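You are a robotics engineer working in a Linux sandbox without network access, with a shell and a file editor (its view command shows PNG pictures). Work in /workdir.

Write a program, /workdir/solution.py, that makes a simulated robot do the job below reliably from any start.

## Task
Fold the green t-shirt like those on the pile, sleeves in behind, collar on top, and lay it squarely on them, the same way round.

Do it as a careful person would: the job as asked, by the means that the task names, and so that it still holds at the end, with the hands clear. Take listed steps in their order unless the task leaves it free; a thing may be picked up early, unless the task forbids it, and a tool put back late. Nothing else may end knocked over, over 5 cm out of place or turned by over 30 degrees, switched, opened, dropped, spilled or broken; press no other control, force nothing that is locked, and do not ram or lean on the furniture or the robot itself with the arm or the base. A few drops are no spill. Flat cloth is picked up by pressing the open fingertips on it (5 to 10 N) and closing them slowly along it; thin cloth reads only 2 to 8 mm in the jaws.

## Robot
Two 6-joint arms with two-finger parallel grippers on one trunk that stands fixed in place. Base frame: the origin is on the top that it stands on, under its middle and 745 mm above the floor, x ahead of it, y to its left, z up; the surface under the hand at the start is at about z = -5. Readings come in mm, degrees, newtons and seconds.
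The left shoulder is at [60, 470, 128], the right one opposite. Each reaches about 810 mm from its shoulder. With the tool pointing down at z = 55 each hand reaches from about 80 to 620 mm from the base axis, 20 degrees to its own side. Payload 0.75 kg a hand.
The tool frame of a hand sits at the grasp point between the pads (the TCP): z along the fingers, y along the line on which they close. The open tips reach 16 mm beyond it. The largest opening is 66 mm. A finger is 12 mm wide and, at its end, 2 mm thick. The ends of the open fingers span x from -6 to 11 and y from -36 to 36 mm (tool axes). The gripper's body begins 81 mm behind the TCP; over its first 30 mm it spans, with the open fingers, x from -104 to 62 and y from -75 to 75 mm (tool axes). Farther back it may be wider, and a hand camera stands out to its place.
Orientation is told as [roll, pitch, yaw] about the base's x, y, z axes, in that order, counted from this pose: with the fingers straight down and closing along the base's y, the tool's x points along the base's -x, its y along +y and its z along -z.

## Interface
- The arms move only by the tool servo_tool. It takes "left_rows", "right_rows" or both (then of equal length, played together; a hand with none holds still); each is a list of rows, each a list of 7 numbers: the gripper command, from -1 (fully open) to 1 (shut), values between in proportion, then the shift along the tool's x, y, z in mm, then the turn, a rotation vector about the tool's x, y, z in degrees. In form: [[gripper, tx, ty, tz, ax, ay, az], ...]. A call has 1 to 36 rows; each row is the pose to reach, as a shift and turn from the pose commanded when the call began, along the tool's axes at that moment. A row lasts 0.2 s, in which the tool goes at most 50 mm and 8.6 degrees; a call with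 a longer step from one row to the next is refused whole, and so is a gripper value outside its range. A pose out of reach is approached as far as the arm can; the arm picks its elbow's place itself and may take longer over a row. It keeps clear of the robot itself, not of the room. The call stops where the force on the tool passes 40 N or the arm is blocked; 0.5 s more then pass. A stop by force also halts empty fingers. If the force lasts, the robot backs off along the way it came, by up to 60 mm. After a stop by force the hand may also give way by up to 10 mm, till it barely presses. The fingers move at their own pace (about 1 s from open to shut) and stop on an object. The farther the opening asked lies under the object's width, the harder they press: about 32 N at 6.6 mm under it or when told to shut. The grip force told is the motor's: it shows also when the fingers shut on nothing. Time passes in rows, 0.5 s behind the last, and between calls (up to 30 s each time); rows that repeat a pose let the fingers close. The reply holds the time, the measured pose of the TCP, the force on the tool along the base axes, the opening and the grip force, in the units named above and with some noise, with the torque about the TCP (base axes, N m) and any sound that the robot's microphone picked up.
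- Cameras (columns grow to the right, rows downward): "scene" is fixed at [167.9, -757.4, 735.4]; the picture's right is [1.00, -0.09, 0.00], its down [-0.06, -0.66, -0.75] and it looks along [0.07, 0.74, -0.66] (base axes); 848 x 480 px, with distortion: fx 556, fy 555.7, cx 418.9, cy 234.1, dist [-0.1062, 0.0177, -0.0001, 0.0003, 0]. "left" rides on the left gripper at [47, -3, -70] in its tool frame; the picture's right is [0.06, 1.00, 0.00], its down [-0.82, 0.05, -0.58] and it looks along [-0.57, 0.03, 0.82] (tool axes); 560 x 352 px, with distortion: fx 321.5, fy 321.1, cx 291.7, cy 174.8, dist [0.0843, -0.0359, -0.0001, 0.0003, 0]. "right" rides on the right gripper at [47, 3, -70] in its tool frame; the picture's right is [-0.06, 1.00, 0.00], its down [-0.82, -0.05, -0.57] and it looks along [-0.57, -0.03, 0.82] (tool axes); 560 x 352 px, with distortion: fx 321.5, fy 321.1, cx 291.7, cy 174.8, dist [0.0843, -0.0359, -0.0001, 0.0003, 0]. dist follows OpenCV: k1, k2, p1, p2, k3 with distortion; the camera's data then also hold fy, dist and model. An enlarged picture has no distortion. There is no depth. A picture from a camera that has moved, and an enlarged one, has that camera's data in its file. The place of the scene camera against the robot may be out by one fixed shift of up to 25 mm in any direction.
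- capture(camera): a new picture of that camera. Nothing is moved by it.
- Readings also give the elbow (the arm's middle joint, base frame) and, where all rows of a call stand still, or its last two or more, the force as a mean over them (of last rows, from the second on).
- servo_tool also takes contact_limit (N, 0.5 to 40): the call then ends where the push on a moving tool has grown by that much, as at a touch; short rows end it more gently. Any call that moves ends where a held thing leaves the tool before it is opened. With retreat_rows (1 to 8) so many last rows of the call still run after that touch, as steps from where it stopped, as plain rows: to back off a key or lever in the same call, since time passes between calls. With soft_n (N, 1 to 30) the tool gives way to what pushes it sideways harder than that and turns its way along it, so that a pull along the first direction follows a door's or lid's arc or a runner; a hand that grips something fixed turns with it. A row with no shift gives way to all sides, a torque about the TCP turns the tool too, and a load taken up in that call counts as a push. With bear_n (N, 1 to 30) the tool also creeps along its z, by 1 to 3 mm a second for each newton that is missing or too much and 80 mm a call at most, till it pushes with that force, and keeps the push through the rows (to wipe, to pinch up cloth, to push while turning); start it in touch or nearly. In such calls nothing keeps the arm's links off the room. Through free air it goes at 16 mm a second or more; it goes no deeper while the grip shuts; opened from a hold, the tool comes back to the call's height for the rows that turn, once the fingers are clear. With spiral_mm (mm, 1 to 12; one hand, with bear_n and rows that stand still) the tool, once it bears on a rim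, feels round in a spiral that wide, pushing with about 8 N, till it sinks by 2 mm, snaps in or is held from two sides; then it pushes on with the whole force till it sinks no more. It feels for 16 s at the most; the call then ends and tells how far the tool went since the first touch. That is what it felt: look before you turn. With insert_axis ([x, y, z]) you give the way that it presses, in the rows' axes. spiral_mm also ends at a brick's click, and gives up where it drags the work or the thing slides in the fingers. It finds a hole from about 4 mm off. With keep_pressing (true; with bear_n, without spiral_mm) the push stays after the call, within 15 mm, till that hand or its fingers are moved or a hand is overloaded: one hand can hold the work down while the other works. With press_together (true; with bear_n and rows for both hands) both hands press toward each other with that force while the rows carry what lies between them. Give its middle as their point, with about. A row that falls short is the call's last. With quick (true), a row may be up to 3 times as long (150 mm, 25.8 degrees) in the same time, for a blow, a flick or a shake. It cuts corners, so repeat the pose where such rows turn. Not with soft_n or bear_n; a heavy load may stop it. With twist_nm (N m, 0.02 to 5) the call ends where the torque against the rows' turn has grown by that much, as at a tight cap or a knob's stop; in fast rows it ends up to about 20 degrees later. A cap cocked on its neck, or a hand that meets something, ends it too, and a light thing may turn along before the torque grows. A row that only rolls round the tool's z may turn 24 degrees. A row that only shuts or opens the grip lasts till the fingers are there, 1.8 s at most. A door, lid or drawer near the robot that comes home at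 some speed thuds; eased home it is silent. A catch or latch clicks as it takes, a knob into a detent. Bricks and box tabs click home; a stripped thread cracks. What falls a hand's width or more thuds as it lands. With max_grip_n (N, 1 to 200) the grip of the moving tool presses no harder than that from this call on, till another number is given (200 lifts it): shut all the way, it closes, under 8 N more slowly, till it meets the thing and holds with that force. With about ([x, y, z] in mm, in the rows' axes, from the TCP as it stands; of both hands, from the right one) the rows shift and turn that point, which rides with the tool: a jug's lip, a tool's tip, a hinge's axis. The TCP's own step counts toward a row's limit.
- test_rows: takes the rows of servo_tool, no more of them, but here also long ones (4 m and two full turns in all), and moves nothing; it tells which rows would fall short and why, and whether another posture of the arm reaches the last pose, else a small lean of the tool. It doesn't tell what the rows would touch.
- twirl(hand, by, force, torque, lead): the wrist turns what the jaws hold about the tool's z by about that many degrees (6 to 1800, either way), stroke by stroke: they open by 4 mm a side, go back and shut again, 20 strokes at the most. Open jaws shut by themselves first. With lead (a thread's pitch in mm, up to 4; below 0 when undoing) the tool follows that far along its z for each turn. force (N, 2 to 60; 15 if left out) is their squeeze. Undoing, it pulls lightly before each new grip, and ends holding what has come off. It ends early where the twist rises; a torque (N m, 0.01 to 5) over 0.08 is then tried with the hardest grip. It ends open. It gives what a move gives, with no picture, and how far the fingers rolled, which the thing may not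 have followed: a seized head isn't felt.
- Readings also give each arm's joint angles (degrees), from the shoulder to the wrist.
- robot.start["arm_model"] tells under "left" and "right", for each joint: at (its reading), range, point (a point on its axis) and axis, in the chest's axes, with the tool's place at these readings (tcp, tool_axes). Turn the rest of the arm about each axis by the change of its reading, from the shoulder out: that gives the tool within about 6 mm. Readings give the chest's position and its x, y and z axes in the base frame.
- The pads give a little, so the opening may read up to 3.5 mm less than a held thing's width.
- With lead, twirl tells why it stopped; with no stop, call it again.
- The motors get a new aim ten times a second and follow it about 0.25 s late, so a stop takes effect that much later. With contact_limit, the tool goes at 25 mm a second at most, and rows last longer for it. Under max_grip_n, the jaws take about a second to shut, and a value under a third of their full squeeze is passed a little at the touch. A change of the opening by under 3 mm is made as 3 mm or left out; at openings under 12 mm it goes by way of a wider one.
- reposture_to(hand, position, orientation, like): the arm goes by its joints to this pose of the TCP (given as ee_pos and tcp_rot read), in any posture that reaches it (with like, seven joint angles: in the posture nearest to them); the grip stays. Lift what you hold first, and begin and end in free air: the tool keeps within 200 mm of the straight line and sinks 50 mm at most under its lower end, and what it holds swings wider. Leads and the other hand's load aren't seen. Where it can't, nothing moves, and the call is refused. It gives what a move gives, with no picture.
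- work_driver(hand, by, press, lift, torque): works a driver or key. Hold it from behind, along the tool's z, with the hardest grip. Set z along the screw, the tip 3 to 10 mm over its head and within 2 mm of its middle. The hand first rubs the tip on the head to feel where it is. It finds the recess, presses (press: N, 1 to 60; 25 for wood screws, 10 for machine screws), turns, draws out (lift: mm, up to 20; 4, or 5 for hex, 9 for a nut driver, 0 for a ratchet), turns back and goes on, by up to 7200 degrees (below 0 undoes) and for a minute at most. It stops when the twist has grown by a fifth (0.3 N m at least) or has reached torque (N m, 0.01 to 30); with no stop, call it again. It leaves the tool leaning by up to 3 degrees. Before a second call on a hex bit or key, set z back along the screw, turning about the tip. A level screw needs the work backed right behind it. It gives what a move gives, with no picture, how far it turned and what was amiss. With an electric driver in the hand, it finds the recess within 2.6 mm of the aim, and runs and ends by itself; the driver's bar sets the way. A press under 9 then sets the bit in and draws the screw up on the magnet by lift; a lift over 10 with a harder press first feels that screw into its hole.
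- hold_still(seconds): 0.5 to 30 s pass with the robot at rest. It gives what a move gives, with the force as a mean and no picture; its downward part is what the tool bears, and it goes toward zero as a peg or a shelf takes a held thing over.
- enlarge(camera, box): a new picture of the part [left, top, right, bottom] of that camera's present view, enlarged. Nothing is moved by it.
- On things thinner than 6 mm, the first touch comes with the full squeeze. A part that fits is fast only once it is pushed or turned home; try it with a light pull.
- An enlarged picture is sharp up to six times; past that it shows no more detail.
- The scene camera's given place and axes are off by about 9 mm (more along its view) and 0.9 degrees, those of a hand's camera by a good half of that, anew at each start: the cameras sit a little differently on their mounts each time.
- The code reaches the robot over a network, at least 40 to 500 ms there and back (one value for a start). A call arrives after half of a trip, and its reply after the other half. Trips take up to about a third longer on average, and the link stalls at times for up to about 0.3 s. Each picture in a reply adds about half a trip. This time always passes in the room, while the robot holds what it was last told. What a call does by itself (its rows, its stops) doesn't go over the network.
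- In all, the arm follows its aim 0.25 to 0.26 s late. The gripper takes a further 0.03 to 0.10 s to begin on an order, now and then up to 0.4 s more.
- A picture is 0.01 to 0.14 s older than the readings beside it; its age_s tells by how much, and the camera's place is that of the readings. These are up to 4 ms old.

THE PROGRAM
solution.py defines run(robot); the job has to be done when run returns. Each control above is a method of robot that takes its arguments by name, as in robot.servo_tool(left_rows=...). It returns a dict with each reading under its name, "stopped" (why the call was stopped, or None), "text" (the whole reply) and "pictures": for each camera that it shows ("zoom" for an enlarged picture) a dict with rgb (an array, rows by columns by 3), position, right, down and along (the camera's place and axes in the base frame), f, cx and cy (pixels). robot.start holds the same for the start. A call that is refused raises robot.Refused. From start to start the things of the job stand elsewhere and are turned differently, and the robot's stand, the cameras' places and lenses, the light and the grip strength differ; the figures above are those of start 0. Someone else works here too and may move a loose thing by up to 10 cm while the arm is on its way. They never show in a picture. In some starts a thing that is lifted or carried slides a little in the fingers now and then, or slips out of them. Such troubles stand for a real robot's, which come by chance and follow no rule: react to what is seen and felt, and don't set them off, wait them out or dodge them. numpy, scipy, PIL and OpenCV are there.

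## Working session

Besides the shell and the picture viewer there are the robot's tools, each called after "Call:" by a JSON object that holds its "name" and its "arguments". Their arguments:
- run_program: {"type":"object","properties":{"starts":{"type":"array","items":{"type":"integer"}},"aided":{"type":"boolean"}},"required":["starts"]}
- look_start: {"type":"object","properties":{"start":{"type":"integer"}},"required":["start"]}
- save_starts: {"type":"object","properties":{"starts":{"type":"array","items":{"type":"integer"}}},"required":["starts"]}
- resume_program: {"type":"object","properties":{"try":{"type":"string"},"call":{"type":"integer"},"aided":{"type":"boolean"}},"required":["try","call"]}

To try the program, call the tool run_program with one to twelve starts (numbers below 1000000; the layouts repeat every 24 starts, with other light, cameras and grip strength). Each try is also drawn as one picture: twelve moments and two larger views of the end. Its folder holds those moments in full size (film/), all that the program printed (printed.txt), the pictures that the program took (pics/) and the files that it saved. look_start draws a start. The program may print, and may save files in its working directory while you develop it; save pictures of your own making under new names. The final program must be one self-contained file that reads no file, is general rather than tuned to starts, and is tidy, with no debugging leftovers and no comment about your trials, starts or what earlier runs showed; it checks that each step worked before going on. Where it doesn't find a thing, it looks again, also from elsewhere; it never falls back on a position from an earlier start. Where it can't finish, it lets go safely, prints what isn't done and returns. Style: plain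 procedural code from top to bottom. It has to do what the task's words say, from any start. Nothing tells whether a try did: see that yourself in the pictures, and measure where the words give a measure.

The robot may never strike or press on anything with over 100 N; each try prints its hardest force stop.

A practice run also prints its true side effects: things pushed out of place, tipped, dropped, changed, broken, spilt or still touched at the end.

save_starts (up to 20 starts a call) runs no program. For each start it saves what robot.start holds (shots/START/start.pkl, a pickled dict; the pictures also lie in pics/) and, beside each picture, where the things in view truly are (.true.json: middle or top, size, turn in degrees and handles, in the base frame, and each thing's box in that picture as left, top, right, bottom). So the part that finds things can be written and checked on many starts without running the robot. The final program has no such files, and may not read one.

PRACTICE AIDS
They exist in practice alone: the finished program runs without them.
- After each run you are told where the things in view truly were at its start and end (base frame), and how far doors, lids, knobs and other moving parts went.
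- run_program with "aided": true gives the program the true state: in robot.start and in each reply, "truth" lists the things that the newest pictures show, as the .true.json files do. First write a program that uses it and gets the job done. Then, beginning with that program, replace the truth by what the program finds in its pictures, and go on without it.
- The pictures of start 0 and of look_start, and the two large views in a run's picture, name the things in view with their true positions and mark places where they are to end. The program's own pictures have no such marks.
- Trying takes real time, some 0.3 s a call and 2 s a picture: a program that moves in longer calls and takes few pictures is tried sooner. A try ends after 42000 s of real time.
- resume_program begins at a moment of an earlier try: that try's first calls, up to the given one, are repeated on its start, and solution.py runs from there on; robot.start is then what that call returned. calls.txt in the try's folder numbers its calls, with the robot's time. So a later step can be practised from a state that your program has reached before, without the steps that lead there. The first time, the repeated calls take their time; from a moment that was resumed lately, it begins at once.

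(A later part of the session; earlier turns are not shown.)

```bash
cd /workdir; cat src/j_main.py; sed -n '/^def fold_sides/,/^def fold_in_half/p' src/i_fold.py
```

```text
# ---------------------------------------------------------------- the job

def ways_on(shirt, last, names):
    """Named plans for the shirt as it lies, those first that bring it farthest. A plan may be missing."""
    folded = measure(shirt)
    if folded and folded["bottom"] < -235:
        yield "in half", fold_in_half(folded)
    elif folded and -100 < folded["bottom"] < -35:
        yield "onto the pile", lift_onto_pile(folded, 10 * names[-2:].count("onto the pile"))
    if lies_flat(shirt):
        yield "sides in", fold_sides(shirt)
    if "trail" in last:
        yield from ways_to_stretch(shirt, last["trail"], 410 - 40 * names[-2:].count("trail"))
    if not folded:
        yield from ways_to_flatten(shirt)


def next_step(shirt, last, names):
    """The name and plan of the next step. What has just been done, or tried again and again, gives way to something else."""
    stuck = not {"shake", "trail", "sides in"} & set(names[-9:]) and len(names) > 8
    for name, plan in () if stuck else ways_on(shirt, last, names):
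        worn_out = name == last.get("name") != "trail" or names[-3:] == [name] * 3
        if plan and not worn_out:
            return name, plan
    return "shake", next(filter(None, ways_to_shake_out(shirt, last)), None)


def fold_and_pile():
    near, last, names = survey(), {}, []
    while len(names) < 100:
        bare, shirt = pile_is_bare(), see_shirt(near)
        name, plan = next_step(shirt, last, names) if shirt else ("shake", not bare and off_the_pile())
        names.append(name if plan else "look")
        if names[-4:] == ["look"] * 4:
            raise Trouble("the shirt is not to be found within reach on the table")
        if plan and hook(name, plan): raise Trouble("cut off")  #DBG
        if plan and carry_out(plan):
            near, last = plan["middle"], dict(plan, name=name)
            if name == "onto the pile":
                pictures = see_pile([(1.3, 1.4), (-1.3, 1.4), (-0.4, 0), (-1.3, -1.4), (1.3, -1.4), (0.4, 0)])
                save_state("shirt", shirt=dict(pictures=pictures, middle=world["pile"][0])); log_fit()  #DBG
                if misfit_on_pile(pictures) <= 1:
                    return
    raise Trouble("the shirt has not come to lie neatly folded on the pile")


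def run(robot):
    wake_up(robot)
    try:
        fold_and_pile()
        print("The shirt is folded and lies on the pile.")
    except (Trouble, robot.Refused) as trouble:
        log("Trouble", trouble)  #DBG
        print(f"Not done: {trouble}.")
        let_go(HANDS)
def fold_sides(shirt):
    """A plan to fold both sides behind a shirt that lies flat and face up.

    The hands lift it by the line of one fold, so that this side falls behind. They lay down the other sleeve and
    side, then go back over them with the front.
    """
    origin, angle = shirt["eggs"]
    hem = sides_at(shirt, origin, angle, -200)
    free = at(shirt["room"], placed(joined([-200], hem[:, None]), origin, angle)) > 8
    hem = np.where(free, hem, (-150, 150))
    angle -= np.degrees(hem.mean() / 200) * (0.8 if np.ptp(hem) > 295 else 0.3)

    def later(put):
        return sum(ease_for_both(put((-15, y)), put((-145, y)), [90]) for y in (-60, 60)) / 4

    def flaw(plan):
        strip = moved_by(plan, origin, angle)
        half = plan["twist"] < 45 and fold_in_half(ideal(*strip, -EGGS[0], 175))
        onto = half and lift_onto_pile(ideal(*moved_by(half, *strip), COLLAR[0] - EGGS[0] - TOP_LENGTH))
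        return sum(max(step["twist"] - 25, 0) + step["off"] / 4 for step in (plan, half, onto)) if onto else np.inf

    plans = []
    for side in (1, -1):
        ys = side * SIDE_FOLD[:, 1]
        bottom, top = (extent(shirt, origin, angle, y, 4)[end] for end, y in enumerate(ys))
        log("CHORD", side, bottom, top, hem)  #DBG
        if bottom < -240 and 126 < top < 172 and (side * hem).max() > 125:
            grasps = [grasp_at(placed(point, origin, angle), angle + 90) for point in zip((bottom + 16, top - 16), ys)]
            plans.append(hang_by_two(grasps, top - bottom - 30, box(-175, 20, 220), SIDES_WAYS, later, [side], 35, flaw))
    return best_of(plans)


def measure(shirt):
    """The middle line of a shirt whose sides are folded in, with its ends and its width. None if it is not neat."""
    if not shirt["eggs"] or shirt["area"] > 95000:
        return None
    origin, angle = shirt["eggs"]
    bottom, top = extent(shirt, origin, angle, 0, 70)
    places = np.linspace(max(bottom + 25, -190), 115, 12)
    edges = np.array([sides_at(shirt, origin, angle, x) for x in places])
    slope, offset = np.polyfit(places, edges.mean(axis=1), 1)
    widths = np.ptp(edges, axis=1)
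    log("MEASURE", round(bottom), round(top), "offset", np.array([offset, offset + 150 * slope]), widths.round())  #DBG
    if top < 140 or max(abs(offset), abs(offset + 150 * slope)) > 30 or np.abs(widths - (170 if bottom < -150 else 190)).max() > (30 if bottom < -150 else 45):
        return None
    origin, angle = placed((0, offset), origin, angle), angle + np.degrees(slope)
    return {"origin": origin, "angle": angle, "bottom": bottom, "top": top, "sides": lambda x: sides_at(shirt, origin, angle, x)}


def fold_in_half(strip):
```

```bash
cd /workdir; wc -l src/*.py; cat dev/build.sh; cat dev/e11.py
```

```text
   85 src/a_head.py
  102 src/b_arm.py
  113 src/c_move.py
  198 src/d_cam.py
  167 src/e_survey.py
  232 src/f_carry.py
  308 src/g_shirt.py
  273 src/h_spread.py
  165 src/i_fold.py
   55 src/j_main.py
 1698 total
#!/bin/bash
# usage: build.sh [experiment file] ; with 'final' strips debugging
cd /workdir
if [ "$1" = final ]; then cat src/*.py | grep -v '#DBG' > solution.py
else cat src/a_*.py dev/dbg.py $(ls src/*.py | grep -v src/a_) $1 > solution.py; fi
cat src/a_*.py dev/dbg.py $(ls src/*.py | grep -v src/a_) > dev/sol.py
python3 -m py_compile solution.py; date
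T0=time.time(); GOOD=-1; LAG=0.13*(START//2%2); LIMIT=105
def hook(name,plan):
    t=(time.time()-T0)/60; DBG["plan"]=plan
    if t>LIMIT+25 or t>LIMIT and name not in ("sides in","in half","onto the pile","toward the pile") or t>LIMIT-35 and DBG.get("name")=="onto the pile" and name=="shake": return True
    DBG["name"]=name; log("STEP",name.replace(" the pile","").replace(" ","")+(str(len(plan["grasps"])) if name=="stretch" else ""),True); log("twist",plan["twist"],"score",plan.get("score"),"min",round(t),"LAG",LAG)
run=guarded(run)
```

```bash
cd /workdir; cat src/a_head.py src/j_main.py src/i_fold.py
```

```text
"""Spread out the crumpled green t-shirt, fold it like those on the pile and lay it on them.

Lengths are in mm and angles in degrees. Places are in the base frame.
"""
import itertools

import cv2
import numpy as np
from scipy import ndimage
from scipy.optimize import least_squares
from scipy.spatial import cKDTree
from scipy.spatial.transform import Rotation

HANDS = ("left", "right")
SIDE = {"left": 1.0, "right": -1.0}
OTHER = {"left": "right", "right": "left"}
DICE = np.random.default_rng(1)


class Trouble(Exception):
    """A step could not be done."""


# ---------------------------------------------------------------- geometry
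# These functions, and those of the arm model, also take whole arrays of angles, points or postures.

def heading(angle):
    radians = np.radians(angle).T
    return np.array([np.cos(radians), np.sin(radians)]).T


def bearing(v):
    return np.degrees(np.arctan2(v[..., 1], v[..., 0]))


def wrap(angle):
    return (angle + 180) % 360 - 180


def rot_z(angle):
    c, s = heading(angle).T
    return np.array([[c, s, 0 * c], [-s, c, 0 * c], [0 * c, 0 * c, 1 + 0 * c]]).T


def rot_y(angle):
    return np.roll(rot_z(angle), (-1, -1), axis=(-1, -2))


def rot_by(vector):
    return Rotation.from_rotvec(np.reshape(vector, (-1, 3)), degrees=True).as_matrix().reshape(*np.shape(vector), 3)


def inverse(matrix):
    return matrix.swapaxes(-1, -2)


def turn_of(matrix):
    return Rotation.from_matrix(matrix).as_rotvec(degrees=True)


def norm(v):
    return np.sqrt(np.einsum("...i,...i", v, v))


def unit(v):
    return v / np.maximum(norm(v), 1e-9)[..., None]


def placed(points, origin, angle):
    """Points of a flat shape that is turned by an angle and put at a place."""
    points = np.asarray(points, float)
    return origin + points[..., :1] * heading(angle) + points[..., 1:] * heading(angle + 90)


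def seen_from(points, origin, angle):
    """The reverse of placed."""
    return placed(np.subtract(points, origin), 0, -angle)


def joined(*parts):
    """Arrays side by side along their last axis, each repeated as needed along the others."""
    shape = np.broadcast_shapes(*(np.shape(part)[:-1] for part in parts))
    return np.concatenate([np.broadcast_to(part, shape + np.shape(part)[-1:]) for part in parts], axis=-1)


# ---------------------------------------------------------------- the job

def ways_on(shirt, last, names):
    """Named plans for the shirt as it lies, those first that bring it farthest. A plan may be missing."""
    folded = measure(shirt)
    if folded and folded["bottom"] < -235:
        yield "in half", fold_in_half(folded)
    elif folded and -100 < folded["bottom"] < -35:
        yield "onto the pile", lift_onto_pile(folded, 10 * names[-2:].count("onto the pile"))
    if lies_flat(shirt):
        yield "sides in", fold_sides(shirt)
    if "trail" in last:
        yield from ways_to_stretch(shirt, last["trail"], 410 - 40 * names[-2:].count("trail"))
    if not folded:
        yield from ways_to_flatten(shirt)


def next_step(shirt, last, names):
    """The name and plan of the next step. What has just been done, or tried again and again, gives way to something else."""
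    stuck = not {"shake", "trail", "sides in"} & set(names[-9:]) and len(names) > 8
    for name, plan in () if stuck else ways_on(shirt, last, names):
        worn_out = name == last.get("name") != "trail" or names[-3:] == [name] * 3
        if plan and not worn_out:
            return name, plan
    return "shake", next(filter(None, ways_to_shake_out(shirt, last)), None)


def fold_and_pile():
    near, last, names = survey(), {}, []
    while len(names) < 100:
        bare, shirt = pile_is_bare(), see_shirt(near)
        name, plan = next_step(shirt, last, names) if shirt else ("shake", not bare and off_the_pile())
        names.append(name if plan else "look")
        if names[-4:] == ["look"] * 4:
            raise Trouble("the shirt is not to be found within reach on the table")
        if plan and hook(name, plan): raise Trouble("cut off")  #DBG
        if plan and carry_out(plan):
            near, last = plan["middle"], dict(plan, name=name)
            if name == "onto the pile":
                pictures = see_pile([(1.3, 1.4), (-1.3, 1.4), (-0.4, 0), (-1.3, -1.4), (1.3, -1.4), (0.4, 0)])
                save_state("shirt", shirt=dict(pictures=pictures, middle=world["pile"][0])); log_fit()  #DBG
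                if misfit_on_pile(pictures) <= 1:
                    return
    raise Trouble("the shirt has not come to lie neatly folded on the pile")


def run(robot):
    wake_up(robot)
    try:
        fold_and_pile()
        print("The shirt is folded and lies on the pile.")
    except (Trouble, robot.Refused) as trouble:
        log("Trouble", trouble)  #DBG
        print(f"Not done: {trouble}.")
        let_go(HANDS)
# ---------------------------------------------------------------- folding
# The ways of the hands (ahead, height) in the two folds.

SIDES_WAYS = np.array([[(-37, 326), (-140, 217), (-184, 164), (-96, 99), (-32, 42), (0, 16)],
                       [(-48, 326), (-151, 211), (-181, 158), (-94, 96), (-31, 41), (0, 16)]])
HALF_WAY = [(0, 40), (-170, 168), (-160, 168), (-80, 168), (-5, 110), (65, 28), (110, 20)]
HALF_PACES = (30, 55, 20, 45, 55, 55, 40)


def extent(shirt, origin, angle, y=0.0, band=8.0):
    """From where to where the shirt reaches along a line that runs at y beside an axis."""
    local = seen_from(GRID[shirt["mask"]], origin, angle)
    along = local[np.abs(local[:, 1] - y) <= band, 0]
    return np.array([along.min(), along.max()]) if len(along) else np.zeros(2)


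def sides_at(shirt, origin, angle, x):
    """From where to where the shirt reaches across an axis."""
    return extent(shirt, origin, angle + 90, -x)


def box(rear, front, half_width):
    return np.array([(front, half_width), (rear, half_width), (rear, -half_width), (front, -half_width)])


def ideal(origin, angle, bottom, width=200):
    """The measures of a shirt whose sides are folded in just as they should be."""
    return {"origin": origin, "angle": angle, "bottom": bottom, "top": COLLAR[0] - EGGS[0], "sides": lambda x: np.array([-0.5, 0.5]) * width}


def moved_by(plan, origin, angle):
    """Where a plan for two hands takes a place and a bearing on the cloth."""
    poses = np.mean(list(plan["poses"].values()), axis=0)
    turn = poses[-1, 3] - poses[0, 3]
    return placed(origin - poses[0, :2], poses[-1, :2], turn), angle + turn


def fold_sides(shirt):
    """A plan to fold both sides behind a shirt that lies flat and face up.

    The hands lift it by the line of one fold, so that this side falls behind. They lay down the other sleeve and
    side, then go back over them with the front.
    """
    origin, angle = shirt["eggs"]
    hem = sides_at(shirt, origin, angle, -200)
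    free = at(shirt["room"], placed(joined([-200], hem[:, None]), origin, angle)) > 8
    hem = np.where(free, hem, (-150, 150))
    angle -= np.degrees(hem.mean() / 200) * (0.8 if np.ptp(hem) > 295 else 0.3)

    def later(put):
        return sum(ease_for_both(put((-15, y)), put((-145, y)), [90]) for y in (-60, 60)) / 4

    def flaw(plan):
        strip = moved_by(plan, origin, angle)
        half = plan["twist"] < 45 and fold_in_half(ideal(*strip, -EGGS[0], 175))
        onto = half and lift_onto_pile(ideal(*moved_by(half, *strip), COLLAR[0] - EGGS[0] - TOP_LENGTH))
        return sum(max(step["twist"] - 25, 0) + step["off"] / 4 for step in (plan, half, onto)) if onto else np.inf

    plans = []
    for side in (1, -1):
        ys = side * SIDE_FOLD[:, 1]
        bottom, top = (extent(shirt, origin, angle, y, 4)[end] for end, y in enumerate(ys))
        log("CHORD", side, bottom, top, hem)  #DBG
        if bottom < -240 and 126 < top < 172 and (side * hem).max() > 125:
            grasps = [grasp_at(placed(point, origin, angle), angle + 90) for point in zip((bottom + 16, top - 16), ys)]
            plans.append(hang_by_two(grasps, top - bottom - 30, box(-175, 20, 220), SIDES_WAYS, later, [side], 35, flaw))
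    return best_of(plans)


def measure(shirt):
    """The middle line of a shirt whose sides are folded in, with its ends and its width. None if it is not neat."""
    if not shirt["eggs"] or shirt["area"] > 95000:
        return None
    origin, angle = shirt["eggs"]
    bottom, top = extent(shirt, origin, angle, 0, 70)
    places = np.linspace(max(bottom + 25, -190), 115, 12)
    edges = np.array([sides_at(shirt, origin, angle, x) for x in places])
    slope, offset = np.polyfit(places, edges.mean(axis=1), 1)
    widths = np.ptp(edges, axis=1)
    log("MEASURE", round(bottom), round(top), "offset", np.array([offset, offset + 150 * slope]), widths.round())  #DBG
    if top < 140 or max(abs(offset), abs(offset + 150 * slope)) > 30 or np.abs(widths - (170 if bottom < -150 else 190)).max() > (30 if bottom < -150 else 45):
        return None
    origin, angle = placed((0, offset), origin, angle), angle + np.degrees(slope)
    return {"origin": origin, "angle": angle, "bottom": bottom, "top": top, "sides": lambda x: sides_at(shirt, origin, angle, x)}


def fold_in_half(strip):
    """A plan to lift the strip by the line of its last fold, draw the hem under it and lay it back on top."""
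    origin, angle, x = strip["origin"], strip["angle"], strip["top"] - TOP_LENGTH
    ys = strip["sides"](x) + (24, -24)
    grasps = [grasp_at(placed((x, y), origin, angle), angle, 15, 44, 2, placed((0, -30 * np.sign(y)), 0, angle), choices=8)
              for y in ys]
    stops = [stops_on(HALF_WAY, grasp["place"], angle + 180) for grasp in grasps]
    plans = [plan_carry(dict(zip(hands, grasps)), dict(zip(hands, stops)), HALF_PACES) for hands in (HANDS, HANDS[::-1])]
    plan = min(filter(None, plans), key=lambda plan: plan["twist"] + plan["off"] / 2 - 30 * arms_apart(plan["carry"], 25), default=None)
    return plan and dict(plan, middle=placed((x + 100 - HALF_WAY[-1][0], 0), origin, angle))


# ---------------------------------------------------------------- onto the pile

HOLD = 76.0  # from an end of the folded shirt to where the hands take its sides
LAYING = np.array([(-1, 1.1), (-0.99, 0.87), (-0.51, 0.58), (-0.14, 0.22), (0, 0)])  # (ahead, height) in shares of what hangs


def move_packet(packet, hold, middle, way, level=0, short=0):
    """A plan to take the folded shirt by its sides and to lay it down, the hanging end first, with its collar some way.

    The hands hold it so far from the collar or, below zero, from the fold. They may stop short of where that end belongs.
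    """
    origin, angle, x = packet["origin"], packet["angle"], packet["top" if hold > 0 else "bottom"] - hold
    edges, hanging = packet["sides"](x), packet["top"] - packet["bottom"] - abs(hold)
    grasps = [scoop_at(placed((x, y), origin, angle), angle + inward, min(45, np.ptp(edges) / 2 - 40))
              for y, inward in zip(edges, (90, -90))]
    places = np.array([grasp["place"] for grasp in grasps])
    ends = placed(seen_from(places, origin, angle) - ((packet["bottom"] + packet["top"]) / 2 - 2, 0), middle, way)
    hands = HANDS[::-1] if np.diff(places[:, 1] + 2 * ends[:, 1]) > 0 else HANDS
    laying = LAYING * (hanging - short, hanging) + (0, level + 18)
    turn, pull, (back, top), shares = wrap(way - angle), 180 * (hold < 0), laying[0], np.array([0.25, 0.5, 0.75, 1])
    straight = np.linspace(places.mean(axis=0), ends.mean(axis=0) + (back + 15) * heading(way + pull), 5)[1:]
    for detour in (0, 70, 140):
        swung = placed((places - places.mean(axis=0))[:, None], straight + np.outer(4 * shares * (1 - shares), (detour, 0)), shares * turn)
        stops = {hand: stops_on([(0, 45), (-25, 135), (-35, top)], places[i], angle + pull)
                 + [(*point, top, share * turn) for point, share in zip(swung[i], shares)]
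                 + stops_on(laying, ends[i], way + pull, turn) for i, hand in enumerate(hands)}
        plan = passes_mast(stops, 100) and plan_carry(dict(zip(hands, grasps)), stops, (30, 45, 45, 60, 60, 60, 60, 40, 20, 35, 35, 35), 8)
        if plan:
            return dict(plan, middle=middle, way=way, hold=hold)
    return None


def lift_onto_pile(packet, more=0):
    """A plan to lay the folded shirt on the pile, held so much more from its end than usual."""
    middle, way = world["pile"]
    aside = 8 * heading(way + 90) * np.sign(middle @ heading(way + 90))
    options = [(HOLD, 0, 0), (HOLD, 1, 12), (HOLD + 14, 1, 6), (-HOLD, 0, 0), (-HOLD - 18, 1, 6)]
    plans = (move_packet(packet, hold + np.sign(hold) * more, middle + shift * aside, way, PILE_HEIGHT, short) for hold, shift, short in options)
    return next(filter(None, plans), None)


def misfit_on_pile(pictures):
    """The worst of the shirt's faults on the pile, as a share of what is allowed."""
    local = np.mgrid[-170:170:CELL, -150:150:CELL].transpose(1, 2, 0)
    shirt = len(pictures) > 2 and shirt_in(pictures, pile_cells(100), PILE_HEIGHT + 32)[0]
    if not (shirt and shirt["eggs"]):
        return np.inf
    heights = relief(pictures, placed(local, *world["pile"]))
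    cloth, thick = (ndimage.binary_fill_holes(largest_part(without_specks(heights > level, 5))) for level in (0, PILE_HEIGHT + 9))
    beyond = (np.abs(local) - PILE_SIZE / 2).max(axis=-1)
    rear, right = local[thick].min(axis=0, initial=0) + PILE_SIZE / 2
    left = PILE_SIZE[1] / 2 - local[thick, 1].max(initial=0)
    faults = {"sticks out": (beyond - 6 * (heights < 33))[cloth].max(initial=0) / 13,
              "falls short": max(rear, left, right, left + right) / 20,
              "not square": (~thick)[(beyond < -20) & (local[..., 0] < 50)].mean() / 0.05,
              "lumpy": (heights[cloth] > PILE_HEIGHT + 58).sum() / 300,
              "askew": abs(wrap(shirt["eggs"][1] - world["pile"][1])) / 10,
              "off the middle": abs(seen_from(shirt["eggs"][0], *world["pile"])[1]) / 20}
    log("CHECK", {name: round(float(fault), 2) for name, fault in faults.items()}, np.array([rear, left, right]))  #DBG
    return max(faults.values())


def off_the_pile():
    """A plan to lift the shirt off the pile again."""
    return hang_by_one(grasp_at(placed(DICE.uniform((20, -40), (70, 40)), *world["pile"]), world["pile"][1] + 180, 90, height=8))
```

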